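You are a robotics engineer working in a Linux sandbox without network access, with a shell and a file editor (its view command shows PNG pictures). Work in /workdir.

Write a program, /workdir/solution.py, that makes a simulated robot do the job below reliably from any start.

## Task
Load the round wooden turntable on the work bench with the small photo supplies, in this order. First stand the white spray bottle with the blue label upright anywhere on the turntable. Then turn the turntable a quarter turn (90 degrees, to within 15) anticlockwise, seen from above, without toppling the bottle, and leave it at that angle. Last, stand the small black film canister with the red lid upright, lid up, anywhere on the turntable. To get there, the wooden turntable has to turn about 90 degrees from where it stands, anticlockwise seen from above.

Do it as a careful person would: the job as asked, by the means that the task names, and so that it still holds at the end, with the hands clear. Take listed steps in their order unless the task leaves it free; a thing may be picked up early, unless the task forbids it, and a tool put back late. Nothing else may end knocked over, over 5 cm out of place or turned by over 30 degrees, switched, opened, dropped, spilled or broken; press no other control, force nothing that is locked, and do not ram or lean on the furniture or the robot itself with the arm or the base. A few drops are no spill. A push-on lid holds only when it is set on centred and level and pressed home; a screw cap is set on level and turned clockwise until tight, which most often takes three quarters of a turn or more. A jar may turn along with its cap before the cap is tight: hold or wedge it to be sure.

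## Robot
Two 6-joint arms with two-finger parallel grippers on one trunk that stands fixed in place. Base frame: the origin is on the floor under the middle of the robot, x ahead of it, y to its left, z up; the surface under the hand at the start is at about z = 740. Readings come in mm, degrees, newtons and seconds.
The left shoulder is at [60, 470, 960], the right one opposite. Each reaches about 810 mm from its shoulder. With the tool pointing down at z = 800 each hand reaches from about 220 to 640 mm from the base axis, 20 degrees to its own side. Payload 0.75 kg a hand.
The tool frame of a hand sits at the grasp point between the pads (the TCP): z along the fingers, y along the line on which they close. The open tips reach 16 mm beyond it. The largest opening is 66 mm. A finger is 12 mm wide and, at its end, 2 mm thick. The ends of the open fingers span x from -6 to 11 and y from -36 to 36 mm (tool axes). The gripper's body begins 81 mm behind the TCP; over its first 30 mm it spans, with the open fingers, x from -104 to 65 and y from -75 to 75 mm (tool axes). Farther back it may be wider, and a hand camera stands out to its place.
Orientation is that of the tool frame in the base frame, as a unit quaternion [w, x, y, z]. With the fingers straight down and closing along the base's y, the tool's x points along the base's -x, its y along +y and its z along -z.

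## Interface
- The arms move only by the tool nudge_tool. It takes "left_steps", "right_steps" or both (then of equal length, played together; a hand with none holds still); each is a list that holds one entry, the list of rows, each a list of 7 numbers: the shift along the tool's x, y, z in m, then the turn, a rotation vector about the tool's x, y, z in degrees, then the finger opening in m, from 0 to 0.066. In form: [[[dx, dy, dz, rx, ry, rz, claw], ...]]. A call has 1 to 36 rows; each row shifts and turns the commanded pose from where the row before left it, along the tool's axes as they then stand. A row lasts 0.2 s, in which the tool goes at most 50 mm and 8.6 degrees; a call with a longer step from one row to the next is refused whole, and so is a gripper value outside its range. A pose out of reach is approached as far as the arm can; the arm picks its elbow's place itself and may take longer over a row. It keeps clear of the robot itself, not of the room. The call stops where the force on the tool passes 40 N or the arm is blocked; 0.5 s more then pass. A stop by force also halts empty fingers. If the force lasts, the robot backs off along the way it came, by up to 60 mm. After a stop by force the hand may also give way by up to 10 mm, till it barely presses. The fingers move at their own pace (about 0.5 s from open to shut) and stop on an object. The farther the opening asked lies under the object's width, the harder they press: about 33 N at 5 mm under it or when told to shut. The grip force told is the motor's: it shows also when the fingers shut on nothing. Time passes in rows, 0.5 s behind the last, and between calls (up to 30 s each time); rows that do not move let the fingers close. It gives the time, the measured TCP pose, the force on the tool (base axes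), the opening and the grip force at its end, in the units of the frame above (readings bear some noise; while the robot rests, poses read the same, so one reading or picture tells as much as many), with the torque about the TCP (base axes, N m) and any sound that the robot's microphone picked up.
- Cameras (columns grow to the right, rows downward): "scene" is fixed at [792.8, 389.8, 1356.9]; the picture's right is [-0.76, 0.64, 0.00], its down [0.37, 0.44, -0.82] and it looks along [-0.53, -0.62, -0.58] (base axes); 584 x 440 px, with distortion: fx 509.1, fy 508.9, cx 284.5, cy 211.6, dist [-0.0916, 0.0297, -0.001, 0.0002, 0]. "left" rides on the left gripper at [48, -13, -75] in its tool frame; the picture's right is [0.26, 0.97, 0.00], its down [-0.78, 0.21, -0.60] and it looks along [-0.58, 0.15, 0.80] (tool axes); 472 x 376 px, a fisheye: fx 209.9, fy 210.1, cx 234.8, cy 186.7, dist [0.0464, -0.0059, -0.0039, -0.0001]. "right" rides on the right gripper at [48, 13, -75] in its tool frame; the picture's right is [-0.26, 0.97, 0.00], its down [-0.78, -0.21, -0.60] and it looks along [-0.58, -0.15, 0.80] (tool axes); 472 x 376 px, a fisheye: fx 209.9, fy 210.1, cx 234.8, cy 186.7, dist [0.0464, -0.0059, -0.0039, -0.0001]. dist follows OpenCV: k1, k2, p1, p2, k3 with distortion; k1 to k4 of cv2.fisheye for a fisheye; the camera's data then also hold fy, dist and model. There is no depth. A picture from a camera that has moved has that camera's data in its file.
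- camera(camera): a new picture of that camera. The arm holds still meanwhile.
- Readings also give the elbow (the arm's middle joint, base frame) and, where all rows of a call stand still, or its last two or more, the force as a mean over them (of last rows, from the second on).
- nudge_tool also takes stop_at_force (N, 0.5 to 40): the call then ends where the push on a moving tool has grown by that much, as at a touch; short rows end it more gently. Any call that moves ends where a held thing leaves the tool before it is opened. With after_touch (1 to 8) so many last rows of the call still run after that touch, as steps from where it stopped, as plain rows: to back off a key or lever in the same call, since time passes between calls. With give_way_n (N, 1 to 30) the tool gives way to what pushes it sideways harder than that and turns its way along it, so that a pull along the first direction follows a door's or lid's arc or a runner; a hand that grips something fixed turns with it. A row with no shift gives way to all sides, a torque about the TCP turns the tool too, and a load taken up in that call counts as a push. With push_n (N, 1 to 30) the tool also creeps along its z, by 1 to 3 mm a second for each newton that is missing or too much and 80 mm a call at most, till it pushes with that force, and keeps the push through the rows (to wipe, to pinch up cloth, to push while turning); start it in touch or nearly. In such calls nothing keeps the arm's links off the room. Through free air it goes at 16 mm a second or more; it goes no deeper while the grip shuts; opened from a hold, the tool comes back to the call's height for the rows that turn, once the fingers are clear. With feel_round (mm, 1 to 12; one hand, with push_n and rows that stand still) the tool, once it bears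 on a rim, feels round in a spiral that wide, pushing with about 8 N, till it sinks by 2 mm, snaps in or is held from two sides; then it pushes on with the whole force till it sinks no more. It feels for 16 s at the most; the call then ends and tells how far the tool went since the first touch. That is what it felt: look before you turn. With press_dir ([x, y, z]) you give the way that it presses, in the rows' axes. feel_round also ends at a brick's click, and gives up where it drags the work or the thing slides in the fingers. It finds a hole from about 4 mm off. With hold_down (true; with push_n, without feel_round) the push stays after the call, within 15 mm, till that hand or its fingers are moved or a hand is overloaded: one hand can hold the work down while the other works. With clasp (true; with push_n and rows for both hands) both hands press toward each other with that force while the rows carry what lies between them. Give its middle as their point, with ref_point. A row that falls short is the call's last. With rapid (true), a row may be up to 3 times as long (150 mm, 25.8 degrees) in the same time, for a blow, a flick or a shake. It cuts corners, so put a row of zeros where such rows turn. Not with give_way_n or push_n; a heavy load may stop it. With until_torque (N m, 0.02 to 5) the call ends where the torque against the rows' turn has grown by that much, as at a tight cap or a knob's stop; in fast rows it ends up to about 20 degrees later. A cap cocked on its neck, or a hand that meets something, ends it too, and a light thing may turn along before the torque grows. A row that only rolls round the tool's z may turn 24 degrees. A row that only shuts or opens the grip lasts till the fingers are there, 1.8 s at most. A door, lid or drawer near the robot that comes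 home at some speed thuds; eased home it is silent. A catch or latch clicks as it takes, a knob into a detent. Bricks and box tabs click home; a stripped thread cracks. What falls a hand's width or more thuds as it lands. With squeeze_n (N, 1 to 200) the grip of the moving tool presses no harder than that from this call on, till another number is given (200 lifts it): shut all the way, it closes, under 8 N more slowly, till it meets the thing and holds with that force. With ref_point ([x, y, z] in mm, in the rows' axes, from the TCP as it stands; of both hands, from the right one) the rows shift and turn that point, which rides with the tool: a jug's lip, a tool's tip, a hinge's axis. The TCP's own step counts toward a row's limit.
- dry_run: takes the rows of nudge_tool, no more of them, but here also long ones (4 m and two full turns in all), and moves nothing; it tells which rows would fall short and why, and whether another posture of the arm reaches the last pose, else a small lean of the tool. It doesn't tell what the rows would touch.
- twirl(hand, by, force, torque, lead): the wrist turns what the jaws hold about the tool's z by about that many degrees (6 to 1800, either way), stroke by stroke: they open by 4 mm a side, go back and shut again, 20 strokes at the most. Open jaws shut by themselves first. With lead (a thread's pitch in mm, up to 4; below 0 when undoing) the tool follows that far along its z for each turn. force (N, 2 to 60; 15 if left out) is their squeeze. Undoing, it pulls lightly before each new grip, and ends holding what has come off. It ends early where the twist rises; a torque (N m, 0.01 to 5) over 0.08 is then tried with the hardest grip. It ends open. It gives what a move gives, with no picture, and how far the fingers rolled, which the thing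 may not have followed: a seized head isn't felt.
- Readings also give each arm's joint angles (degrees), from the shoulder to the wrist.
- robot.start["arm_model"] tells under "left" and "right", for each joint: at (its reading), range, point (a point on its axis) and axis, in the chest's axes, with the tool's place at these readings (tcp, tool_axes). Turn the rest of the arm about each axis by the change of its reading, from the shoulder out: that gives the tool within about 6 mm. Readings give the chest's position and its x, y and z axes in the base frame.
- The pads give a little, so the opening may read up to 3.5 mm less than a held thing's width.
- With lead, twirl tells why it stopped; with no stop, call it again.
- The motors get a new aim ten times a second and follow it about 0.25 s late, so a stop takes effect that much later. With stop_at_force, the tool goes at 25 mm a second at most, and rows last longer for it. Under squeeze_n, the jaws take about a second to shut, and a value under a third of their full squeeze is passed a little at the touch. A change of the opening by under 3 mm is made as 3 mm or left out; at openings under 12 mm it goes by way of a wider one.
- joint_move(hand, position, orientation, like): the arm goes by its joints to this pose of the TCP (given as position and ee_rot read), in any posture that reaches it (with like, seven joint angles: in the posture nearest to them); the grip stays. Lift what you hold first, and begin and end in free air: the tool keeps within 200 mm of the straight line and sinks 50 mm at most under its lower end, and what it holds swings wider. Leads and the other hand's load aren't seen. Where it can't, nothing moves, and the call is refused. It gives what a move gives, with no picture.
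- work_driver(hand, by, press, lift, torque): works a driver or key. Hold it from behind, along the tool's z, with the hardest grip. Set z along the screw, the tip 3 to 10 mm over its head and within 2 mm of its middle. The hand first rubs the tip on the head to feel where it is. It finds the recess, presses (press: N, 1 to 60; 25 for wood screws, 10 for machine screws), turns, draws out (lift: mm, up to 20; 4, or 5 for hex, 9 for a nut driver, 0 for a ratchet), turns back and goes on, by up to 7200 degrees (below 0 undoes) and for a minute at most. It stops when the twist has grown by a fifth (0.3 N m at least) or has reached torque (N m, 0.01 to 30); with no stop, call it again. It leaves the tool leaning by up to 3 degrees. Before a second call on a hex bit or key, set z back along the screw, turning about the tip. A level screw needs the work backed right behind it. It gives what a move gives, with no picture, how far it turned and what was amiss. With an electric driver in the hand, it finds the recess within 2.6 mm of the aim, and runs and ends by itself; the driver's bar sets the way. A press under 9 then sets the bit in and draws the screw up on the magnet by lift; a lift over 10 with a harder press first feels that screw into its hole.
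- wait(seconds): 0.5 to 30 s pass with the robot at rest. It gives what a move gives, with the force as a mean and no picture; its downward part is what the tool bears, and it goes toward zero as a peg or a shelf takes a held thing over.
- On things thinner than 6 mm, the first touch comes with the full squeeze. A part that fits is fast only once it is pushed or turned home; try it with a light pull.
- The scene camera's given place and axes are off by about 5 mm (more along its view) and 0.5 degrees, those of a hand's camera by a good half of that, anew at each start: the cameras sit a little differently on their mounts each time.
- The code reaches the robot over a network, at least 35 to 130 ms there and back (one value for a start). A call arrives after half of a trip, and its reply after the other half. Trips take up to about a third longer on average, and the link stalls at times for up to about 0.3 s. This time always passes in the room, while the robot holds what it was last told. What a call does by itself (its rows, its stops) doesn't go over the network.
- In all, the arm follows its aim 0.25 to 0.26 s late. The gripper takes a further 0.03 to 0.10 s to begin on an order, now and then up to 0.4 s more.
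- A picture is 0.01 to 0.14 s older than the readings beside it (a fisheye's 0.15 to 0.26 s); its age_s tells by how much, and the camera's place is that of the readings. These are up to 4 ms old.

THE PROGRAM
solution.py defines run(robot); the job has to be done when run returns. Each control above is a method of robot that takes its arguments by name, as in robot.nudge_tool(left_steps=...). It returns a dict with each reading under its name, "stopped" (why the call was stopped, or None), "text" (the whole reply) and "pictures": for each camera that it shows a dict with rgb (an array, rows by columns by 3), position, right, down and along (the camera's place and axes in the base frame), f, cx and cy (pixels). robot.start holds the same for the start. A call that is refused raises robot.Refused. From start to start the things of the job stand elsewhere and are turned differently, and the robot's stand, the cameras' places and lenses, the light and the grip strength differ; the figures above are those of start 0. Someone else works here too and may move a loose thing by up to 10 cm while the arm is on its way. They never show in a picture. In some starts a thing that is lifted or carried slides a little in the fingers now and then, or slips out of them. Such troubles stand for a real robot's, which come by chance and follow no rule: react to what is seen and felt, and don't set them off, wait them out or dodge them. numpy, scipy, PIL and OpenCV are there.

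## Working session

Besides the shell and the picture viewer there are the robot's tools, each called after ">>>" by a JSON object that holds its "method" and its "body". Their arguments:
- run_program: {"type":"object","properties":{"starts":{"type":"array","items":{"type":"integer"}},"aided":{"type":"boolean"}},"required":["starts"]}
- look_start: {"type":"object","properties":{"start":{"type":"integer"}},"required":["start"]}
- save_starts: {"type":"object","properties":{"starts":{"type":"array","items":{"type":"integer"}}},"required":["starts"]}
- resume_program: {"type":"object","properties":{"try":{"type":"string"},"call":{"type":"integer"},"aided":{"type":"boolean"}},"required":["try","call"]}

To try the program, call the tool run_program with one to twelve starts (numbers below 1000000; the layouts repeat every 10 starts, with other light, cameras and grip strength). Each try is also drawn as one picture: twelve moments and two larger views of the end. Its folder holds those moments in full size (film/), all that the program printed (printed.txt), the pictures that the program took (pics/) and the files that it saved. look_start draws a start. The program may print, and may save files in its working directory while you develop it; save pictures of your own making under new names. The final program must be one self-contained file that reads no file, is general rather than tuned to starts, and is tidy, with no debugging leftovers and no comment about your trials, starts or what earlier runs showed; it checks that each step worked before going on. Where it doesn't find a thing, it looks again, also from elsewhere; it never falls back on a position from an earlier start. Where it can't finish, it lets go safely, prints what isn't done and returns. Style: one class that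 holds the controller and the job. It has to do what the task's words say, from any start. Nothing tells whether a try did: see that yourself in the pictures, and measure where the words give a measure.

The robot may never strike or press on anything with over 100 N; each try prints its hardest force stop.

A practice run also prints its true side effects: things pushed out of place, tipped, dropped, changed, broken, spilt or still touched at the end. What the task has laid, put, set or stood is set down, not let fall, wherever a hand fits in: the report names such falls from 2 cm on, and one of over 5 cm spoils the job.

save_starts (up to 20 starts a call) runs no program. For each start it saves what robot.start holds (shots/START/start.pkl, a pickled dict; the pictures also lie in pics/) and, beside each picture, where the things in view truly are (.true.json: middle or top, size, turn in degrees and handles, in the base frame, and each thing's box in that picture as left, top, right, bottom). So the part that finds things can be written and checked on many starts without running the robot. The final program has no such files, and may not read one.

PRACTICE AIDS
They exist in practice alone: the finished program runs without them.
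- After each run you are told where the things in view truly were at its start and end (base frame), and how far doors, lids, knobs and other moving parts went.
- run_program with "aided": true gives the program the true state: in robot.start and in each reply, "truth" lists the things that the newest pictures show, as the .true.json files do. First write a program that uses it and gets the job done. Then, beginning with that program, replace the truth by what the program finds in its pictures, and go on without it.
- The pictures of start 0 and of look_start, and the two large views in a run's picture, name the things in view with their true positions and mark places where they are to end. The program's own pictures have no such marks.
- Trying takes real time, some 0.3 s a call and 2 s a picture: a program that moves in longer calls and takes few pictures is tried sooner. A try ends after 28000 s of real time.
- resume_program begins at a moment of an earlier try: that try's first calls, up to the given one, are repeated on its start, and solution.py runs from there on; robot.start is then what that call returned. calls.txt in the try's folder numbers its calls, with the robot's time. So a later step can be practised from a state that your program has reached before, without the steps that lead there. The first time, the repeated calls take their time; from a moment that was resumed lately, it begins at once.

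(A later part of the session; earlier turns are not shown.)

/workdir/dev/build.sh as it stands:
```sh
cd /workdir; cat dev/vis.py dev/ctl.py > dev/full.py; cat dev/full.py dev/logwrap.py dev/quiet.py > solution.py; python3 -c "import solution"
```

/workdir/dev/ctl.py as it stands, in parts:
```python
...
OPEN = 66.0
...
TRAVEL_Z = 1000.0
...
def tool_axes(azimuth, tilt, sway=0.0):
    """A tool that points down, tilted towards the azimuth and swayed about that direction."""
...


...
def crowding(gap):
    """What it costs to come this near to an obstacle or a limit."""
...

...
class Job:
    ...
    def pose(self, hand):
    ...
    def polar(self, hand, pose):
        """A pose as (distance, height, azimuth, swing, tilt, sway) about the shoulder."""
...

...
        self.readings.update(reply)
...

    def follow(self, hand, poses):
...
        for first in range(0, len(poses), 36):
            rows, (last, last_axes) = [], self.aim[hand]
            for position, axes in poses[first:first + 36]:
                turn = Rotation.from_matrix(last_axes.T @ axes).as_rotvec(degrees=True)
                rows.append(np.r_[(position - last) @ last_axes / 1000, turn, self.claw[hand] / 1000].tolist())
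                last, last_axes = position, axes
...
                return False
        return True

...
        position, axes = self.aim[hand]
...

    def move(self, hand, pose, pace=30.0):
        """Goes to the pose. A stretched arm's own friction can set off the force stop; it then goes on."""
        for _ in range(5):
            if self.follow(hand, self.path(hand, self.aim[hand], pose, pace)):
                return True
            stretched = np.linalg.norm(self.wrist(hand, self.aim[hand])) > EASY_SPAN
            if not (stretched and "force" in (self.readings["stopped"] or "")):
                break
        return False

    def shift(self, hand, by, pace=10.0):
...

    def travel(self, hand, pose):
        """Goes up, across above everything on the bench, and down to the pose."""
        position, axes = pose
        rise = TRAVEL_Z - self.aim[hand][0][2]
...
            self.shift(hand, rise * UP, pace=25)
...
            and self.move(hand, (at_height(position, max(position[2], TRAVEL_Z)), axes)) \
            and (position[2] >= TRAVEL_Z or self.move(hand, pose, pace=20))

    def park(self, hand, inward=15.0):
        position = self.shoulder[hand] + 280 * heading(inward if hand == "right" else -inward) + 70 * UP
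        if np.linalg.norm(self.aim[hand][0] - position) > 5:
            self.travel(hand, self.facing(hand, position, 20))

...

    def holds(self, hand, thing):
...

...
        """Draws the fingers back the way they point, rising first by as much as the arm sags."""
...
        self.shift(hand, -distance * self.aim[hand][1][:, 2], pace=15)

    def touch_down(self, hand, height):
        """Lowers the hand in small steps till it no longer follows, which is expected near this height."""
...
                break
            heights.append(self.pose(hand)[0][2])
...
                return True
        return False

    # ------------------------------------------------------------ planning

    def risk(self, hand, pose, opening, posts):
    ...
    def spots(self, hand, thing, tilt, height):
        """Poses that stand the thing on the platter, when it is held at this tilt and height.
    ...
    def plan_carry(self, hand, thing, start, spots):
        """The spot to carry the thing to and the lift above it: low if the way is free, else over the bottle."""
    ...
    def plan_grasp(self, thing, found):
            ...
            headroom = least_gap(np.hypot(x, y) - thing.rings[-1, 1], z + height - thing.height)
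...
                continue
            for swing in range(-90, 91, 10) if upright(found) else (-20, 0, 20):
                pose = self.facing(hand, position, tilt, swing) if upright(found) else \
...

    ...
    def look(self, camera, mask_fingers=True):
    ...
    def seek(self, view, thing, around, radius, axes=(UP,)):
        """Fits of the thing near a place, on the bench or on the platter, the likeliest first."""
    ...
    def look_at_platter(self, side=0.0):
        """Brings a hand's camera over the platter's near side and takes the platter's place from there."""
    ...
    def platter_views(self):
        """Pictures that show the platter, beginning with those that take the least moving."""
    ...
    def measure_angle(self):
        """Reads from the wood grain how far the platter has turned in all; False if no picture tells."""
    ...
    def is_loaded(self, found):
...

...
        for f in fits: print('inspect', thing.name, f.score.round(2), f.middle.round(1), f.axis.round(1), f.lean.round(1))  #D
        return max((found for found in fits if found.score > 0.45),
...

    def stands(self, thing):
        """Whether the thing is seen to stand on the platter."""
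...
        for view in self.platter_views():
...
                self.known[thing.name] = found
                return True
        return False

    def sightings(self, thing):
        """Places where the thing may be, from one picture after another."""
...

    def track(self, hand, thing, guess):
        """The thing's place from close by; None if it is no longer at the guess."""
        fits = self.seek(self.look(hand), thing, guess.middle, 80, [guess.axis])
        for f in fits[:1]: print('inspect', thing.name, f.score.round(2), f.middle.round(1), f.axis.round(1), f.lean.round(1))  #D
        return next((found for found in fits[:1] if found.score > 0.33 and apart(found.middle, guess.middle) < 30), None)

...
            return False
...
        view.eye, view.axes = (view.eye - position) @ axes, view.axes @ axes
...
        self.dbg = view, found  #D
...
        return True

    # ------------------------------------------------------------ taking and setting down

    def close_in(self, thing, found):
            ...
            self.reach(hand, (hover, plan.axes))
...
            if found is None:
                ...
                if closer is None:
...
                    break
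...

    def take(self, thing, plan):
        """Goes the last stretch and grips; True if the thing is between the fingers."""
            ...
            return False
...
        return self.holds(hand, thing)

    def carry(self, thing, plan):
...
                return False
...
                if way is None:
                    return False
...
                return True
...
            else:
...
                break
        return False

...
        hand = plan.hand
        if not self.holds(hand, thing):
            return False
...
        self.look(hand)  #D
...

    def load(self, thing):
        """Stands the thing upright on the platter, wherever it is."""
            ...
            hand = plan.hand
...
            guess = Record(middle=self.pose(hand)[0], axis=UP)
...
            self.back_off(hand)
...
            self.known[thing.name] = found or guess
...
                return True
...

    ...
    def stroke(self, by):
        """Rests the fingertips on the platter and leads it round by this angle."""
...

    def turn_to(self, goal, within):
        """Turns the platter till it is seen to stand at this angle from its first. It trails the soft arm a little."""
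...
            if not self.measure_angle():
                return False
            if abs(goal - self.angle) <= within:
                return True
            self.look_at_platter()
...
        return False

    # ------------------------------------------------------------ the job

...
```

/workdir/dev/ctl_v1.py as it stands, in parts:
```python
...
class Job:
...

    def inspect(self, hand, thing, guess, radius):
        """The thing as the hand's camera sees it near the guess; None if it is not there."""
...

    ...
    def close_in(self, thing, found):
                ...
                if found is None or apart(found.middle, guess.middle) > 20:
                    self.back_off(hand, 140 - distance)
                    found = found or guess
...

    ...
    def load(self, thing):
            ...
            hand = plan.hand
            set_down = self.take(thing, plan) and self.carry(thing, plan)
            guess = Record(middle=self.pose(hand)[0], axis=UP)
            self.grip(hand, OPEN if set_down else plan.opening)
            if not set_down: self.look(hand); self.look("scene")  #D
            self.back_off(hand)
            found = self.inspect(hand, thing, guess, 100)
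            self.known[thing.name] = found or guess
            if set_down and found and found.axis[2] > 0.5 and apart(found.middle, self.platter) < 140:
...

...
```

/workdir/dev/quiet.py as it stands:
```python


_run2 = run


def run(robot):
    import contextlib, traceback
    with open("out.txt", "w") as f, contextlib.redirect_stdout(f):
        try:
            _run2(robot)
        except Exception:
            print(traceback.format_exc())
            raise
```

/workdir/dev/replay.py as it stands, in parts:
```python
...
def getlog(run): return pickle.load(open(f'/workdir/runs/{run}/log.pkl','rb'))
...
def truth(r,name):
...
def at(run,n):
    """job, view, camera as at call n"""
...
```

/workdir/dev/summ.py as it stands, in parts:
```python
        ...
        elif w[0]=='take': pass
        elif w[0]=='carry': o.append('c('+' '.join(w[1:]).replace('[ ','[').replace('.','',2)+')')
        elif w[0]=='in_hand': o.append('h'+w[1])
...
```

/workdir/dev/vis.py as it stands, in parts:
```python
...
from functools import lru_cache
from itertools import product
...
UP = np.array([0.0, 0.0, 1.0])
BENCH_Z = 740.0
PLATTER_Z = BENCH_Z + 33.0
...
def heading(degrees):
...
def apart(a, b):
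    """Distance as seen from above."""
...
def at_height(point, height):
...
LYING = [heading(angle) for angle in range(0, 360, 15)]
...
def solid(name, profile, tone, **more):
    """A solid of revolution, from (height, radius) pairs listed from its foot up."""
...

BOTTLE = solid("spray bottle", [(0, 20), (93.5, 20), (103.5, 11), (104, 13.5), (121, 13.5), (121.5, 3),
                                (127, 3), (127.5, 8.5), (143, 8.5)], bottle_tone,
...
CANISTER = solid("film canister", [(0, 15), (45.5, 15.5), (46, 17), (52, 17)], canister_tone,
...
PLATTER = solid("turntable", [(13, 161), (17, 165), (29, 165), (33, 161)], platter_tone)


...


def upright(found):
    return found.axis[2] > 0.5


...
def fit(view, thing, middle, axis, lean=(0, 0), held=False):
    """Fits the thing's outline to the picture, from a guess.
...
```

View /workdir/dev/z.png

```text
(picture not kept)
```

```bash
cd /workdir/dev && python3 - <<'E'
def rep(a,b):
    global s
    assert s.count(a)==1,(s.count(a),a); s=s.replace(a,b)
def sub(start,end,new):
    global s
    a=s.index(start); b=s.index(end,a); s=s[:a]+new+s[b:]
p='/workdir/dev/vis.py'; s=open(p).read()
sub('BOTTLE = solid(','PLATTER = solid(','''BOTTLE = solid("spray bottle", [(0, 20), (93.5, 20), (103.5, 11), (104, 13.5), (121, 13.5), (121.5, 3),
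                                (127, 3), (127.5, 8.5), (143, 8.5)], bottle_tone,
               grip=32.0, grip_heights=(58, 66, 74, 82))
CANISTER = solid("film canister", [(0, 15), (45.5, 15.5), (46, 17), (52, 17)], canister_tone,
                 grip=23.0, grip_heights=(34, 40, 46, 52))
''')
open(p,'w').write(s)
p='/workdir/dev/ctl.py'; s=open(p).read()
sub('    def follow(','    def move(','''    def note(self, hand, pose, reply):
        """Takes in the reply to a move to this pose; False if the robot stopped or fell short."""
        self.readings.update(reply)
        arrived = not reply["stopped"] and not any("out of reach" in name for name in reply)
        self.aim[hand] = pose if arrived else self.pose(hand)
        return arrived

    def follow(self, hand, poses):
        """Commands the poses, one a row."""
        for first in range(0, len(poses), 36):
            rows, (last, last_axes) = [], self.aim[hand]
            for position, axes in poses[first:first + 36]:
                turn = Rotation.from_matrix(last_axes.T @ axes).as_rotvec(degrees=True)
                rows.append(np.r_[(position - last) @ last_axes / 1000, turn, self.claw[hand] / 1000].tolist())
                last, last_axes = position, axes
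            if not self.note(hand, (last, last_axes), self.robot.nudge_tool(**{hand + "_steps": [rows]})):
                return False
        return True

    def anchor(self, hand):
        """Sets the commanded pose outright: rows only step from it, and it can get displaced."""
        position, axes = self.aim[hand]
        with suppress(self.robot.Refused):
            self.note(hand, self.aim[hand], self.robot.joint_move(
                hand=hand, position=position.tolist(), like=self.readings[hand + "_joint angles"],
                orientation=np.roll(Rotation.from_matrix(axes).as_quat(), 1).tolist()))

''')
sub('    def travel(','    def park(','''    def travel(self, hand, pose):
        """Goes up, across above everything on the bench, and down to the pose."""
        position, axes = pose
        rise = TRAVEL_Z - self.aim[hand][0][2]
        if rise > 1:
            self.shift(hand, rise * UP, pace=25)
            self.anchor(hand)
        return self.pose(hand)[0][2] > TRAVEL_Z - 55 \\
            and self.move(hand, (at_height(position, max(position[2], TRAVEL_Z)), axes)) \\
            and (position[2] >= TRAVEL_Z or self.move(hand, pose, pace=20))

''')
sub('    def holds(','    # ------------------------------------------------------------ planning','''    def holds(self, hand, thing):
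        return thing.grip + 2.5 < self.readings[hand + "_opening"] < 2 * thing.radius + 5

    def back_off(self, hand, distance=130.0):
        """Draws the fingers back the way they point, rising first by as much as the arm sags."""
        self.shift(hand, 22 * UP, pace=12)
        self.shift(hand, -distance * self.aim[hand][1][:, 2], pace=15)

    def touch_down(self, hand, height):
        """Lowers the hand in small steps till it no longer follows, which is expected near this height."""
        heights = [self.pose(hand)[0][2]]
        while len(heights) < 30 and heights[-1] > height - 25:
            if not self.shift(hand, -UP * max(3.0, heights[-1] - height - 10), pace=4):
                break
            heights.append(self.pose(hand)[0][2])
            push = self.readings[hand + "_ft_force"][2]
            stalled = len(heights) > 3 and heights[-4] - heights[-1] < 2.5
            if push > 20 or (stalled and (push > 12 or heights[0] - heights[-1] > 3)):
                return True
        return False

''')
rep("            cost = crowding(3 * (headroom - 10)) + abs(tilt - 30) / 15 + (height - thing.grip_heights[0]) ** 2 / 80\n",
    "            cost = crowding(3 * (headroom - 10)) + abs(tilt - 30) / 15 + 12 * (height - thing.grip_heights[0]) / thing.height\n            if cost == np.inf:\n                continue\n")
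sub('    def stands(','    def sightings(','''    def identify(self, view, thing, around):
        """The thing, standing or lying, near a place; None if the picture does not show it there."""
        fits = self.seek(view, thing, around, 130)[:1]
        if not fits or fits[0].score < 0.65:
            fits += self.seek(view, thing, around, 130, LYING)[:1]
        for f in fits: print('inspect', thing.name, f.score.round(2), f.middle.round(1), f.axis.round(1), f.lean.round(1))  #D
        return max((found for found in fits if found.score > 0.45),
                   key=lambda found: found.score + 0.08 * upright(found), default=None)

    def stands(self, thing):
        """Whether the thing is seen to stand on the platter."""
        print('S')  #D
        for view in self.platter_views():
            found = self.identify(view, thing, self.platter)
            if found and found.score > 0.55 and self.is_loaded(found):
                self.known[thing.name] = found
                return True
        return False

''')
sub('    def inspect(','    def track(','')
sub('    def in_hand(','    # ------------------------------------------------------------ taking','''    def in_hand(self, thing, plan):
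        """Whether the thing is still held; if it has slid or turned in the fingers, the plan is brought up to date."""
        if not self.holds(plan.hand, thing):
            return False
        position, axes = self.pose(plan.hand)
        view = self.look(plan.hand, mask_fingers=False)
        view.eye, view.axes = (view.eye - position) @ axes, view.axes @ axes
        guesses = [(axis * (thing.height / 2 - plan.height - slid), axis) for slid in np.arange(0, thing.height / 3, 10)
                   for axis in (UP @ tool_axes(0, plan.tilt + turned) for turned in (-12, 0, 12))]
        found = max((fit(view, colourless(thing), *guess, held=True) for guess in guesses), key=lambda f: f.score)
        tilt = np.degrees(np.arctan2(-found.axis[0], -found.axis[2]))
        self.dbg = view, found  #D
        print('in_hand', f'{found.score:.2f}/{tilt:.0f}/{thing.height / 2 - found.middle @ found.axis:.0f}')  #D
        if found.score > 0.42:
            plan.height = thing.height / 2 - found.middle @ found.axis
            plan.tilt = tilt if abs(tilt - plan.tilt) > 8 else plan.tilt
        return True

''')
rep("guess, found = found, self.inspect(hand, thing, found)","guess, found = found, self.identify(self.look(hand), thing, found.middle)")
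rep("self.back_off(hand, 140 - distance)","self.back_off(hand, 130 - distance)")
sub('    def carry(','    def load(','''    def carry(self, thing, plan):
        """Lifts the held thing and brings it, upright, over a free spot on the platter; False if that went wrong."""
        hand, way = plan.hand, None
        for _ in range(8):
            tilt = plan.tilt
            if not self.in_hand(thing, plan):
                return False
            if way is None or plan.tilt != tilt:
                way = self.plan_carry(hand, thing, self.pose(hand), self.spots(hand, thing, plan.tilt, plan.height))
                if way is None:
                    return False
                print('carry', (way.pose[0] - self.platter).round()[:2], int(self.polar(hand, way.pose)[3]), way.lift, round(way.cost, 1))  #D
                way.done = False
            if way.done:
                return True
            lacking = PLATTER_Z + plan.height + way.lift - self.pose(hand)[0][2]
            if lacking > 5:
                going = self.shift(hand, UP * (lacking + 3))
            else:
                spot, axes = way.pose
                going = way.done = self.move(hand, (at_height(spot, self.aim[hand][0][2]), axes), pace=12)
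            if not going:
                break
        return False

    def set_down(self, thing, plan):
        """Lowers the thing onto what is under it; False if it is not held till then."""
        hand = plan.hand
        if not self.holds(hand, thing):
            return False
        floor = PLATTER_Z if apart(self.pose(hand)[0], self.platter) < PLATTER.radius else BENCH_Z
        landed = self.touch_down(hand, floor + plan.height)
        self.shift(hand, 5 * UP, pace=4)
        self.look(hand)  #D
        return landed and self.holds(hand, thing)

''')
rep('''            set_down = self.take(thing, plan) and self.carry(thing, plan)
            guess = Record(middle=self.pose(hand)[0], axis=UP)
            self.grip(hand, OPEN if set_down else plan.opening)
            self.back_off(hand)
            found = self.inspect(hand, thing, guess)
            self.known[thing.name] = found or guess
            if set_down and found and self.is_loaded(found):''','''            carried = self.take(thing, plan) and self.carry(thing, plan)
            landed = self.set_down(thing, plan)
            guess = Record(middle=self.pose(hand)[0], axis=UP)
            self.grip(hand, OPEN if carried else plan.opening)
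            self.back_off(hand)
            found = self.identify(self.look(hand), thing, guess.middle)
            self.known[thing.name] = found or guess
            if landed and found and self.is_loaded(found):''')
rep('''        self.look(hand)  #D
        self.grip(hand, 0)
''','''        self.grip(hand, thing.grip)
''')
sub('    def turn_to(','    # ------------------------------------------------------------ the job','''    def turn_to(self, goal, within):
        """Turns the platter till it is seen to stand at this angle from its first. It trails the soft arm a little."""
        for _ in range(7):
            if not self.measure_angle():
                return False
            if abs(goal - self.angle) <= within:
                return True
            self.look_at_platter()
            self.stroke(1.06 * (goal - self.angle))
        return False

''')
open(p,'w').write(s)
p='/workdir/dev/vis.py'; s=open(p).read()
rep('from functools import','from contextlib import suppress\nfrom functools import')
rep('def upright(found)','''def colourless(thing):
    return Record(**{**vars(thing), "tone": contrast_tone})


def upright(found)''')
open(p,'w').write(s)
p='/workdir/dev/summ.py'; s=open(p).read()
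rep(".replace('.','',4)",".replace('.','',2)")
open(p,'w').write(s)
E
sh build.sh; cd /workdir/dev; cat > t10.py <<'E'
# tracking scores at close range: normal vs colourless tone, true vs displaced guess
from replay import *; import glob,re
from multiprocessing import Pool
def one(run):
    log=getlog(run); R=dict(log[0][1]); o=[]
    for n,(name,r,k) in enumerate(log):
        if name=='nudge_tool': R.update(r)
        if name=='camera' and k['camera']!='scene' and R[k['camera']+'_opening']>60:
            p=np.array(R[k['camera']+'_position'])
            for th,nm in ((F.BOTTLE,'lens cleaner spray'),(F.CANISTER,'film canister')):
                t=truth(r,nm)
                if t and t['tilt']<5 and 30<np.linalg.norm(t['centre']-p)<105:
                    job,v,cam=at(run,n); m=F.at_height(t['centre'],t['foot_top_z'][0]+th.height/2); row=[th is F.BOTTLE]
                    for x in (th,F.colourless(th)):
                        f=job.seek(v,x,m,60)[0]; row+=[f.score,F.apart(f.middle,m),f.middle[2]-m[2]]
                        row+=[max([g.score for a in (30,150,270) for g in job.seek(v,x,m+100*F.heading(a),10)[:1]]+[0])]
                    o.append(row)
    return o
res=np.array(sum(Pool(2).map(one,[d.split('/')[-2] for d in sorted(glob.glob('/workdir/runs/0[01][09]*/log.pkl'))]),[]),float)
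np.set_printoptions(suppress=True,precision=2,linewidth=150)
for b in (1,0): print(b,(res[:,0]==b).sum()); print(np.percentile(res[res[:,0]==b,1:],[0,10,50,90,100],axis=0))
E
export OMP_NUM_THREADS=1 OPENBLAS_NUM_THREADS=1; python3 t6.py; time python3 t10.py
```

```text
0 r t40 s0 h58 o66 c1.7 ->[-15 -26] s-30 l24 c0.8 1s | 0 r 98 138 10 0 8.1 | r t-25 s0 h34 o66 c7.6 ->[ -25 -102] s-90 l24 c3.9 22s
1 r t45 s-10 h58 o66 c2.3 ->[-11 -28] s-30 l24 c0.8 0s | 0 r 98 138 10 0 8.2 | r t30 s30 h34 o66 c2.7 ->[-79 -52] s30 l24 c0.8 1s
2 l t30 s0 h74 o66 c1.5 ->[  8 -29] s-0 l24 c0.0 0s | 15 l 98 125 20 0 6.3 | r t45 s20 h34 o66 c4.9 ->[ -31 -103] s-0 l24 c2.8 3s
3 l t35 s-30 h66 o66 c4.7 ->[-31   0] s-0 l24 c2.2 2s | 30 l 98 125 30 0 7.6 | r t45 s10 h52 o66 c26.4 ->[-40 -95] s30 l24 c8.9 5s
4 l t30 s0 h74 o66 c1.5 ->[  3 -30] s-0 l24 c0.0 0s | 15 l 98 125 20 0 6.4 | r t30 s0 h34 o66 c0.0 ->[-63 -71] s-0 l24 c0.0 1s
5 l t35 s-30 h66 o66 c2.5 ->[  6 -29] s-0 l24 c0.0 1s | 15 l 98 125 20 0 6.3 | r t25 s0 h34 o66 c0.4 ->[-60 -74] s-0 l24 c0.1 1s
6 r t45 s-10 h58 o66 c2.3 ->[-15 -26] s-30 l24 c0.8 1s | 0 r 98 138 10 0 8.2 | r t30 s-30 h34 o66 c2.3 ->[-85 -42] s-30 l24 c0.8 1s
7 l t35 s30 h66 o66 c2.6 ->[  6 -29] s-0 l24 c0.1 1s | 15 l 98 125 20 0 6.3 | r t30 s50 h34 o66 c2.7 ->[-60 -74] s-0 l24 c0.0 1s
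8 l t30 s0 h74 o66 c1.5 ->[  3 -30] s-0 l24 c0.0 0s | 15 l 98 125 20 0 6.4 | r t30 s0 h34 o66 c0.0 ->[-63 -71] s-0 l24 c0.0 0s
9 r t55 s-20 h58 o66 c3.4 ->[ -1 -30] s-30 l24 c0.8 2s | 30 l 98 125 30 0 7.6 | r t55 s20 h52 o50 c10.8 ->[-70 -65] s30 l24 c0.8 1s
1 47
[[  0.13   1.24 -11.49   0.02   0.19   1.23 -11.36   0.18]
 [  0.53   2.38  -6.35   0.11   0.65   2.33  -6.8    0.22]
 [  0.65   8.47  -1.74   0.26   0.73   8.03  -1.71   0.31]
 [  0.78  19.42   3.34   0.44   0.81  19.41   2.58   0.52]
 [  0.84  57.47   4.44   0.52   0.85  77.19   4.25   0.75]]
0 40
[[ 0.51  1.52 -7.1   0.    0.62  1.57 -7.38  0.15]
 [ 0.71  3.67 -5.83  0.    0.78  3.61 -5.84  0.19]
 [ 0.88  7.86 -1.91  0.08  0.89  8.45 -1.93  0.33]
 [ 0.92 12.48  1.47  0.17  0.92 12.8   1.14  0.48]
 [ 0.94 18.55 10.98  0.87  0.94 18.55 10.75  0.64]]
real	1m44.494s
user	3m1.606s
sys	0m0.887s
```

```bash
cd /workdir/dev && python3 - <<'E'
p='/workdir/dev/ctl.py'; s=open(p).read()
def rep(a,b):
    global s
    assert s.count(a)==1,(s.count(a),a); s=s.replace(a,b)
rep("fits = self.seek(self.look(hand), thing, guess.middle, 80, [guess.axis])","fits = self.seek(self.look(hand), colourless(thing), guess.middle, 80, [guess.axis])")
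rep("found.score > 0.33 and","found.score > 0.48 and")
open(p,'w').write(s)
E
sh build.sh
```

```text
(no output)
```

>>> {"method": "run_program", "body": {"starts": [13,19,12,20,23,29], "aided": true}}

```text
start 13: the program ran to its end; ended at 149 s after 96 calls; force stops 0; side effects: none; picture: runs/013_start13/film.png
truly, at the start (base frame, mm): lens cleaner spray middle [346.0, 307.0, 801.0], turned 81.0 degrees; turntable platter top [548.0, -18.0, 773.0], turned -45.0 degrees; wooden turntable middle [548.0, -18.0, 763.0], turned to -0.0 degrees (shut 0.0, open 360.0); film canister middle [684.0, -147.0, 765.0], turned -45.0 degrees; lens cleaner pump head middle [346.0, 307.0, 875.0], slid to -0.0 (shut 0.0, open 5.0); dust brush middle [212.0, 283.0, 756.0], turned -45.0 degrees; lens cloth middle [542.0, 327.0, 743.0], its own corners [[417.0, 314.0, 744.0], [555.0, 202.0, 743.0], [668.0, 340.0, 745.0], [529.0, 454.0, 743.0]], 100% lying open; drying dish middle [375.0, 474.0, 761.0], turned -45.0 degrees; film canister lid middle [684.0, -147.0, 791.0], turned -45.0 degrees
truly, at the end (base frame, mm): lens cleaner spray middle [577.0, -45.0, 834.0], turned 179.0 degrees; turntable platter top [548.0, -18.0, 773.0], turned 44.0 degrees; wooden turntable middle [548.0, -18.0, 763.0], turned to 89.1 degrees (shut 0.0, open 360.0); film canister middle [504.0, -129.0, 798.0], turned 1.0 degrees; drying dish middle [375.0, 474.0, 761.0], turned -45.0 degrees; dust brush middle [212.0, 283.0, 756.0], turned -45.0 degrees; silica gel jar lid middle [502.0, 615.0, 840.0], turned -30.0 degrees; lens cloth middle [542.0, 327.0, 743.0], its own corners [[417.0, 314.0, 744.0], [555.0, 202.0, 743.0], [668.0, 340.0, 745.0], [529.0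, 454.0, 743.0]], 100% lying open; silica gel jar middle [502.0, 615.0, 792.0], turned -30.0 degrees; film canister lid middle [504.0, -129.0, 824.0], turned 1.0 degrees; lens cleaner pump head middle [577.0, -45.0, 908.0], slid to -0.0 (shut 0.0, open 5.0)
truly, parts that move: wooden turntable turns from 0 (shut) to 360 (open) degrees: -0 at the start, -0.9 to 90.9 on the way, 89.1 at the end; lens cleaner pump head slides from 0 (shut) to 5 (open) mm: -0 at the start, -0 to -0 on the way, -0 at the end; grey filter case lid turns from 0 (shut) to 125 (open) degrees: -0 at the start, -0 to -0 on the way, -0 at the end; wide-angle lens focus ring turns from 0 (shut) to 120 (open) degrees: 0 at the start, 0 to 0 on the way, 0 at the end

start 19: the program ran to its end; ended at 168 s after 118 calls; force stops 0; side effects: none; picture: runs/013_start19/film.png
truly, at the start (base frame, mm): lens cleaner spray middle [387.0, 157.0, 801.0], turned 33.0 degrees; turntable platter top [548.0, -18.0, 773.0], turned -45.0 degrees; wooden turntable middle [548.0, -18.0, 763.0], turned to -0.0 degrees (shut 0.0, open 360.0); film canister middle [703.0, -165.0, 765.0], turned -45.0 degrees; lens cleaner pump head middle [387.0, 157.0, 875.0], slid to -0.0 (shut 0.0, open 5.0); dust brush middle [212.0, 283.0, 756.0], turned -45.0 degrees
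truly, at the end (base frame, mm): lens cleaner spray middle [572.0, -26.0, 834.0], turned 136.0 degrees; turntable platter top [548.0, -18.0, 773.0], turned 45.0 degrees; wooden turntable middle [548.0, -18.0, 763.0], turned to 90.5 degrees (shut 0.0, open 360.0); film canister middle [507.0, -115.0, 798.0], turned -39.0 degrees; drying dish middle [375.0, 474.0, 761.0], turned -45.0 degrees; dust brush middle [212.0, 283.0, 756.0], turned -45.0 degrees; lens cloth middle [542.0, 327.0, 743.0], its own corners [[417.0, 314.0, 744.0], [555.0, 202.0, 743.0], [668.0, 340.0, 745.0], [529.0, 454.0, 743.0]], 100% lying open; silica gel jar middle [502.0, 615.0, 792.0], turned -30.0 degrees; film canister lid middle [507.0, -115.0, 824.0], turned -39.0 degrees
truly, parts that move: wooden turntable turns from 0 (shut) to 360 (open) degrees: -0 at the start, -0.8 to 90.5 on the way, 90.5 at the end; lens cleaner pump head slides from 0 (shut) to 5 (open) mm: -0 at the start, -0 to -0 on the way, -0 at the end; grey filter case lid turns from 0 (shut) to 125 (open) degrees: -0 at the start, -0 to -0 on the way, -0 at the end; wide-angle lens focus ring turns from 0 (shut) to 120 (open) degrees: 0 at the start, 0 to 0 on the way, 0 at the end; wide-angle lens focus switch slides from 0 (shut) to 5 (open) mm: 0 at the start, 0 to 0 on the way, 0 at the end; ultra-wide lens focus ring turns from 0 (shut) to 120 (open) degrees: 0 at the start, 0 to 0 on the way, 0 at the end; reportage lens focus ring turns from 0 (shut) to 120 (open) degrees: 0 at the start, 0 to 0 on the way, 0 at the end

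start 12: the program ran to its end; ended at 139 s after 97 calls; force stops 0; side effects: none; picture: runs/013_start12/film.png
truly, at the start (base frame, mm): lens cleaner spray middle [592.0, 420.0, 801.0], turned -170.0 degrees; turntable platter top [575.0, 150.0, 773.0], turned -90.0 degrees; wooden turntable middle [575.0, 150.0, 763.0], turned to -0.0 degrees (shut 0.0, open 360.0); film canister middle [580.0, -155.0, 765.0], turned -90.0 degrees; film canister lid middle [580.0, -155.0, 791.0], turned -90.0 degrees; lens cleaner pump head middle [592.0, 420.0, 875.0], slid to -0.0 (shut 0.0, open 5.0); wide-angle lens front cap middle [732.0, -232.0, 841.0], turned -70.0 degrees
truly, at the end (base frame, mm): lens cleaner spray middle [600.0, 152.0, 834.0], turned -119.0 degrees; turntable platter top [575.0, 150.0, 773.0], turned -3.0 degrees; wooden turntable middle [575.0, 150.0, 763.0], turned to 87.4 degrees (shut 0.0, open 360.0); film canister middle [531.0, 52.0, 798.0], turned -56.0 degrees; lens cleaner pump head middle [600.0, 152.0, 908.0], slid to -0.0 (shut 0.0, open 5.0); dust brush middle [550.0, 600.0, 756.0], turned -90.0 degrees; film canister lid middle [531.0, 52.0, 824.0], turned -56.0 degrees
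truly, parts that move: wooden turntable turns from 0 (shut) to 360 (open) degrees: -0 at the start, -0 to 87.7 on the way, 87.4 at the end; lens cleaner pump head slides from 0 (shut) to 5 (open) mm: -0 at the start, -0 to -0 on the way, -0 at the end; grey filter case lid turns from 0 (shut) to 125 (open) degrees: -0 at the start, -0 to -0 on the way, -0 at the end; wide-angle lens focus ring turns from 0 (shut) to 120 (open) degrees: 0 at the start, 0 to 0 on the way, 0 at the end; ultra-wide lens focus ring turns from 0 (shut) to 120 (open) degrees: 0 at the start, 0 to 0 on the way, 0 at the end; ultra-wide lens aperture ring turns from 0 (shut) to 51 (open) degrees: 0 at the start, 0 to 0 on the way, 0 at the end; reportage lens focus ring turns from 0 (shut) to 120 (open) degrees: 0 at the start, 0 to 0 on the way, 0 at the end; wide-angle lens focus switch slides from 0 (shut) to 5 (open) mm: 0 at the start, 0 to 0 on the way, 0 at the end

start 20: the program ran to its end; ended at 152 s after 91 calls; force stops 0; side effects: none; picture: runs/013_start20/film.png
truly, at the start (base frame, mm): lens cleaner spray middle [661.0, -131.0, 801.0], turned -32.0 degrees; turntable platter top [477.0, -265.0, 773.0], turned -135.0 degrees; wooden turntable middle [477.0, -265.0, 763.0], turned to -0.0 degrees (shut 0.0, open 360.0); film canister middle [261.0, -489.0, 765.0], turned -135.0 degrees; film canister lid middle [261.0, -489.0, 791.0], turned -135.0 degrees; wide-angle lens front cap middle [318.0, -646.0, 841.0], turned -115.0 degrees; wide-angle lens focus ring middle [318.0, -646.0, 804.0], turned to 0.0 degrees (shut 0.0, open 120.0); wide-angle lens middle [318.0, -646.0, 792.0], turned -115.0 degrees; clear uv filter middle [488.0,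 -566.0, 743.0], turned -125.0 degrees; lens cleaner pump head middle [661.0, -131.0, 875.0], slid to -0.0 (shut 0.0, open 5.0); rear lens cap middle [318.0, -646.0, 747.0], turned -115.0 degrees
truly, at the end (base frame, mm): lens cleaner spray middle [501.0, -283.0, 834.0], turned 24.0 degrees; turntable platter top [477.0, -265.0, 773.0], turned -45.0 degrees; wooden turntable middle [477.0, -265.0, 763.0], turned to 90.5 degrees (shut 0.0, open 360.0); film canister middle [438.0, -372.0, 798.0], turned 153.0 degrees; film canister lid middle [438.0, -372.0, 824.0], turned 153.0 degrees; lens cleaner pump head middle [501.0, -283.0, 908.0], slid to -0.0 (shut 0.0, open 5.0); wide-angle lens front cap middle [318.0, -646.0, 841.0], turned -115.0 degrees; wide-angle lens focus switch middle [328.0, -611.0, 778.0], slid to 0.0 (shut 0.0, open 5.0); wide-angle lens focus ring middle [318.0, -646.0, 804.0], turned to 0.0 degrees (shut 0.0, open 120.0); wide-angle lens middle [318.0, -646.0, 792.0], turned -115.0 degrees; clear uv filter middle [488.0, -566.0, 743.0], turned -125.0 degrees; rear lens cap middle [318.0, -646.0, 747.0], turned -115.0 degrees; reportage lens front cap middle [334.0, -758.0, 829.0], turned -127.0 degrees; reportage lens focus ring middle [334.0, -758.0, 799.0], turned to 0.0 degrees (shut 0.0, open 120.0); ultra-wide lens front cap middle [219.0, -742.0, 799.0], turned -160.0 degrees; reportage lens middle [334.0, -758.0, 786.0], turned -127.0 degrees
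truly, parts that move: wooden turntable turns from 0 (shut) to 360 (open) degrees: -0 at the start, -2.6 to 90.5 on the way, 90.5 at the end; wide-angle lens focus ring turns from 0 (shut) to 120 (open) degrees: 0 at the start, 0 to 0 on the way, 0 at the end; lens cleaner pump head slides from 0 (shut) to 5 (open) mm: -0 at the start, -0 to -0 on the way, -0 at the end; grey filter case lid turns from 0 (shut) to 125 (open) degrees: -0 at the start, -0 to -0 on the way, -0 at the end; wide-angle lens focus switch slides from 0 (shut) to 5 (open) mm: 0 at the start, 0 to 0 on the way, 0 at the end; reportage lens focus ring turns from 0 (shut) to 120 (open) degrees: 0 at the start, 0 to 0 on the way, 0 at the end; ultra-wide lens focus ring turns from 0 (shut) to 120 (open) degrees: 0 at the start, 0 to 0 on the way, 0 at the end; ultra-wide lens aperture ring turns from 0 (shut) to 51 (open) degrees: 0 at the start, 0 to 0 on the way, 0 at the end

start 23: the program ran to its end; ended at 167 s after 105 calls; force stops 0; side effects: none; picture: runs/013_start23/film.png
truly, at the start (base frame, mm): lens cleaner spray middle [346.0, 307.0, 801.0], turned 81.0 degrees; turntable platter top [548.0, -17.0, 773.0], turned -45.0 degrees; wooden turntable middle [548.0, -17.0, 763.0], turned to -0.0 degrees (shut 0.0, open 360.0); film canister middle [685.0, -147.0, 765.0], turned -45.0 degrees; lens cleaner pump head middle [346.0, 307.0, 875.0], slid to -0.0 (shut 0.0, open 5.0); dust brush middle [212.0, 283.0, 756.0], turned -45.0 degrees; film canister lid middle [685.0, -147.0, 791.0], turned -45.0 degrees; lens cloth middle [542.0, 328.0, 743.0], its own corners [[416.0, 314.0, 744.0], [555.0, 202.0, 743.0], [668.0, 340.0, 745.0], [529.0, 454.0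, 743.0]], 100% lying open; drying dish middle [375.0, 474.0, 761.0], turned -45.0 degrees
truly, at the end (base frame, mm): lens cleaner spray middle [545.0, -56.0, 834.0], turned -174.0 degrees; turntable platter top [548.0, -17.0, 773.0], turned 46.0 degrees; wooden turntable middle [548.0, -17.0, 763.0], turned to 91.4 degrees (shut 0.0, open 360.0); film canister middle [474.0, -82.0, 798.0], turned -58.0 degrees; drying dish middle [375.0, 474.0, 761.0], turned -45.0 degrees; dust brush middle [212.0, 283.0, 756.0], turned -45.0 degrees; silica gel jar lid middle [502.0, 615.0, 840.0], turned -30.0 degrees; lens cloth middle [542.0, 328.0, 743.0], its own corners [[416.0, 314.0, 744.0], [555.0, 202.0, 743.0], [668.0, 340.0, 745.0], [529.0, 454.0, 743.0]], 100% lying open; silica gel jar middle [502.0, 615.0, 792.0], turned -30.0 degrees; film canister lid middle [474.0, -82.0, 824.0], turned -58.0 degrees; lens cleaner pump head middle [545.0, -56.0, 908.0], slid to -0.0 (shut 0.0, open 5.0)
truly, parts that move: wooden turntable turns from 0 (shut) to 360 (open) degrees: -0 at the start, -1 to 91.5 on the way, 91.4 at the end; lens cleaner pump head slides from 0 (shut) to 5 (open) mm: -0 at the start, -0 to -0 on the way, -0 at the end; grey filter case lid turns from 0 (shut) to 125 (open) degrees: -0 at the start, -0 to -0 on the way, -0 at the end; wide-angle lens focus ring turns from 0 (shut) to 120 (open) degrees: 0 at the start, 0 to 0 on the way, 0 at the end

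start 29: the program ran to its end; ended at 128 s after 96 calls; force stops 0; side effects: none; picture: runs/013_start29/film.png
truly, at the start (base frame, mm): lens cleaner spray middle [387.0, 157.0, 801.0], turned 33.0 degrees; turntable platter top [548.0, -18.0, 773.0], turned -45.0 degrees; wooden turntable middle [548.0, -18.0, 763.0], turned to -0.0 degrees (shut 0.0, open 360.0); film canister middle [703.0, -165.0, 765.0], turned -45.0 degrees; lens cleaner pump head middle [387.0, 157.0, 875.0], slid to -0.0 (shut 0.0, open 5.0); dust brush middle [212.0, 283.0, 756.0], turned -45.0 degrees; film canister lid middle [703.0, -165.0, 791.0], turned -45.0 degrees
truly, at the end (base frame, mm): lens cleaner spray middle [578.0, -22.0, 834.0], turned 137.0 degrees; turntable platter top [548.0, -18.0, 773.0], turned 41.0 degrees; wooden turntable middle [548.0, -18.0, 763.0], turned to 85.5 degrees (shut 0.0, open 360.0); film canister middle [511.0, -120.0, 798.0], turned -33.0 degrees; drying dish middle [375.0, 474.0, 761.0], turned -45.0 degrees; dust brush middle [212.0, 283.0, 756.0], turned -45.0 degrees; lens cloth middle [542.0, 327.0, 743.0], its own corners [[417.0, 314.0, 744.0], [555.0, 202.0, 743.0], [668.0, 340.0, 745.0], [529.0, 454.0, 743.0]], 100% lying open; silica gel jar middle [502.0, 615.0, 792.0], turned -30.0 degrees; film canister lid middle [511.0, -120.0, 824.0], turned -33.0 degrees
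truly, parts that move: wooden turntable turns from 0 (shut) to 360 (open) degrees: -0 at the start, -1.1 to 86.3 on the way, 85.5 at the end; lens cleaner pump head slides from 0 (shut) to 5 (open) mm: -0 at the start, -0 to -0 on the way, -0 at the end; grey filter case lid turns from 0 (shut) to 125 (open) degrees: -0 at the start, -0 to -0 on the way, -0 at the end; wide-angle lens focus ring turns from 0 (shut) to 120 (open) degrees: 0 at the start, 0 to 0 on the way, 0 at the end; wide-angle lens focus switch slides from 0 (shut) to 5 (open) mm: 0 at the start, 0 to 0 on the way, 0 at the end; ultra-wide lens focus ring turns from 0 (shut) to 120 (open) degrees: 0 at the start, 0 to 0 on the way, 0 at the end; reportage lens focus ring turns from 0 (shut) to 120 (open) degrees: 0 at the start, 0 to 0 on the way, 0 at the end
```

```bash
cd /workdir; cp dev/ctl.py dev/ctl_v2.py; cp dev/vis.py dev/vis_v2.py; python3 dev/summ.py 013 | tr -s ' ' | cut -c1-260; python3 dev/slide.py 013; grep -h "^take" runs/013*/out.txt runs/010*/out.txt | tr -s ' ' | tr '\n' ';' | sed 's/take//g'
```

```text
013_start12 s0.72 
 [left 30 0 74 66.0 1.7] i0.81 i0.8 i0.7 h0.73/31/74 c([8 -29] 0 24 0.0) h0.74/31/73 h0.73/30/74 h0.70/30/76 i0.81 A3.0(0.64) stroke A87.0(0.66) S i0.64 i0.23L s0.85 
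 [right 45 -20 34 66.0 6.1] i0.91 i0.92 i0.91 h0.75/45/29 c([-30 -104] 0 24 4.1) h0.76/45/29 h0.74/45/29 h0.73/45/29 i0.83 A87.5(0.67) S i0.64 i0.32L S i0.73 Done.
013_start13 s0.72 
 [left 35 -30 66 66.0 5.0] i0.75 i0.8 i0.73 h0.60/38/72 c([-31 0] 0 24 2.6) h0.56/44/68 c([-31 -30] 0 24 2.1) h0.68/36/75 i0.79 A0.0(0.84) stroke A89.0(0.82) S i0.75 s0.74 
 [right 60 20 52 66.0 21.5] i0.9 i0.88 i0.88 h0.77/51/48 c([-40 -94] 59 24 6.2) h0.77/57/48 h0.76/52/48 h0.76/50/48 i0.82 A89.0(0.77) S i0.77 S i0.6 i0.35L Done.
013_start19 s0.64 
 [right 45 -10 58 66.0 2.3] i0.81 i0.73 i0.7 h0.68/45/72 c([-1 -30] 29 24 2.3) h0.70/42/91 h0.70/40/91 h0.66/38/97 i0.85 A0.0(0.72) stroke A82.0(0.71) stroke A90.0(0.76) S i0.54 i0.24L i0.55 i0.25L s0.81 
 [right 60 30 34 50.0 7.7] i0.89 i0.88 i0.9 h0.74/60/31 c([-39 -95] 30 24 1.7) h0.75/60/31 h0.74/61/31 h0.68/60/30 i0.88 A90.5(0.68) S i0.56 i0.28L S i0.74 Done.
013_start20 s0.65 
 [right 40 0 58 66.0 1.7] i0.79 i0.76 i0.7 h0.66/39/70 c([-15 -26] -29 24 0.9) h0.67/39/69 h0.65/39/70 h0.63/39/70 i0.86 A-1.0(0.81) stroke A90.0(0.73) S i0.65 i0.51L s0.82 
 [right -25 0 34 66.0 8.5] i0.69 i0.92 i0.88 h0.86/-23/32 c([-25 -102] -89 24 4.8) h0.88/-26/32 h0.82/-24/32 i0.75 A90.0(0.65) S i0.64 i0.51L S i0.73 Done.
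013_start23 s0.73 
 [left 35 -30 66 66.0 4.7] i0.71 i0.76 i0.74 h0.60/39/71 c([-31 0] 0 24 2.2) h0.60/39/70 h0.59/39/70 h0.63/39/71 i0.78 A0.0(0.81) stroke A88.5(0.79) S i0.75 s0.61 
 [right 40 0 52 66.0 33.4] i0.84 i0.85 i0.87 h0.79/37/50 c([-70 -64] -29 173.0 16.3) h0.79/37/50 h0.78/40/49 h0.77/39/49 i0.69 A91.0(0.73) S i0.74 S i0.62 i0.52L Done.
013_start29 s0.7 
 [right 45 -10 58 66.0 2.4] i0.82 i0.73 i0.74 h0.71/44/71 c([-1 -30] 29 24 3.8) h0.70/42/70 h0.71/42/70 h0.73/42/71 i0.87 A0.5(0.77) stroke A85.0(0.72) S i0.75 s0.85 
 [right 60 30 40 50.0 9.5] i0.89 i0.89 i0.89 h0.77/60/35 c([-39 -95] 29 24 2.3) h0.81/60/35 h0.80/60/36 h0.78/60/35 i0.89 A85.5(0.66) S i0.72 S i0.81 Done.
start12 | l#17 11/0 11/2 11/2 13/2 13/3 | f#71 2/4 2/5 2/6 6/4 7/4
start13 | l#18 7/0 6/2 13/8 13/8 | f#73 27/2 27/3 27/4 27/11 27/10
start19 | l#15 15/0 35/1 35/1 34/4 35/5 | f#90 0/2 1/3 0/4 -2/2 -2/2
start20 | l#17 12/0 12/3 12/3 8/1 7/0 | f#69 8/0 8/2 12/2 11/1
start23 | l#19 7/1 6/3 5/3 9/5 10/4 | f#77 26/0 25/2 25/2 23/1 | l#95 -13/0 | f#95 23/2
start29 | l#15 16/0 16/2 15/2 10/3 10/3 | f#69 8/0 9/1 10/2 6/0 6/1
 [-0.9 1.4 -0.6] [-0.9 1.4 -0.6]; [ 0.7 -0.5 1.4] [ 0.7 -0.5 1.4]; [-1.1 -0.6 0.1] [-1.1 -0.6 0.1]; [-1.4 -0.5 -1.7] [-1.4 -0.5 -1.7]; [0.7 0.1 1. ] [0.7 0.1 1. ]; [-1.4 0. 1.9] [-1.4 0. 1.9]; [-0.8 -0. 1.2] [-0.8 -0. 1.2]; [-0.8 -0.9 -0.2] [-0.8 -0.9 -0.2]; [-1.6 2.7 -0.2] [-2.5 1.9 -0.1]; [ 0. -0.3 -3.5] [-0.9 -1.5 -3.3]; [-0.5 -1.3 0.4] [-0.5 -1.3 0.4]; [-1.5 0.5 2.7] [-1. -0.9 2.5]; [-2.3 -1.1 1.5] [-1.4 -0.6 3.5]; [-0.4 -2.4 -0.1] [-0.4 -2.4 -0.1]; [-0. -0.1 1.8] [-0. -0.1 1.8]; [4.9 2. 1.6] [-1.7 -0.1 0.5]; [-0.4 0.3 -0.4] [-0.4 0.3 -0.4]; [-1.6 0. -1.4] [-1.6 0. -1.4]; [-1. 0.5 -2.1] [-1. 0.5 -2.1]; [-0.8 -1.1 0.1] [-0.8 -1.1 0.1]; [-0.6 1.6 0.3] [-0.6 1.6 0.3]; [-0.2 -0.3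 0.7] [-0.2 -0.3 0.7]; [ 0.4 -0.7 -0.3] [ 0.4 -0.7 -0.3]; [ 0.1 1.2 -0.3] [ 0.1 1.2 -0.3]; [-2.1 1.6 -0.7] [-2.1 0.4 -0.7]; [0. 0.6 1.6] [0. 0.6 1.6]; [-1. -1.3 0.2] [-1. -1.3 0.2]; [-1.4 -0.5 -1.7] [-1.4 -0.5 -1.7]; [ 2. 0.7 -4.7] [ 0.8 -0.7 -0.1]; [ 0.4 -2.5 0.6] [-0.9 0.1 -0.1]; [-0.9 -0.7 0.1] [-0.9 -0.7 0.1]; [ 0.8 -1. 1.1] [ 0.8 -1. 1.1]; [-0.9 -2. -0.9] [-0.9 -2. -0.9];
```

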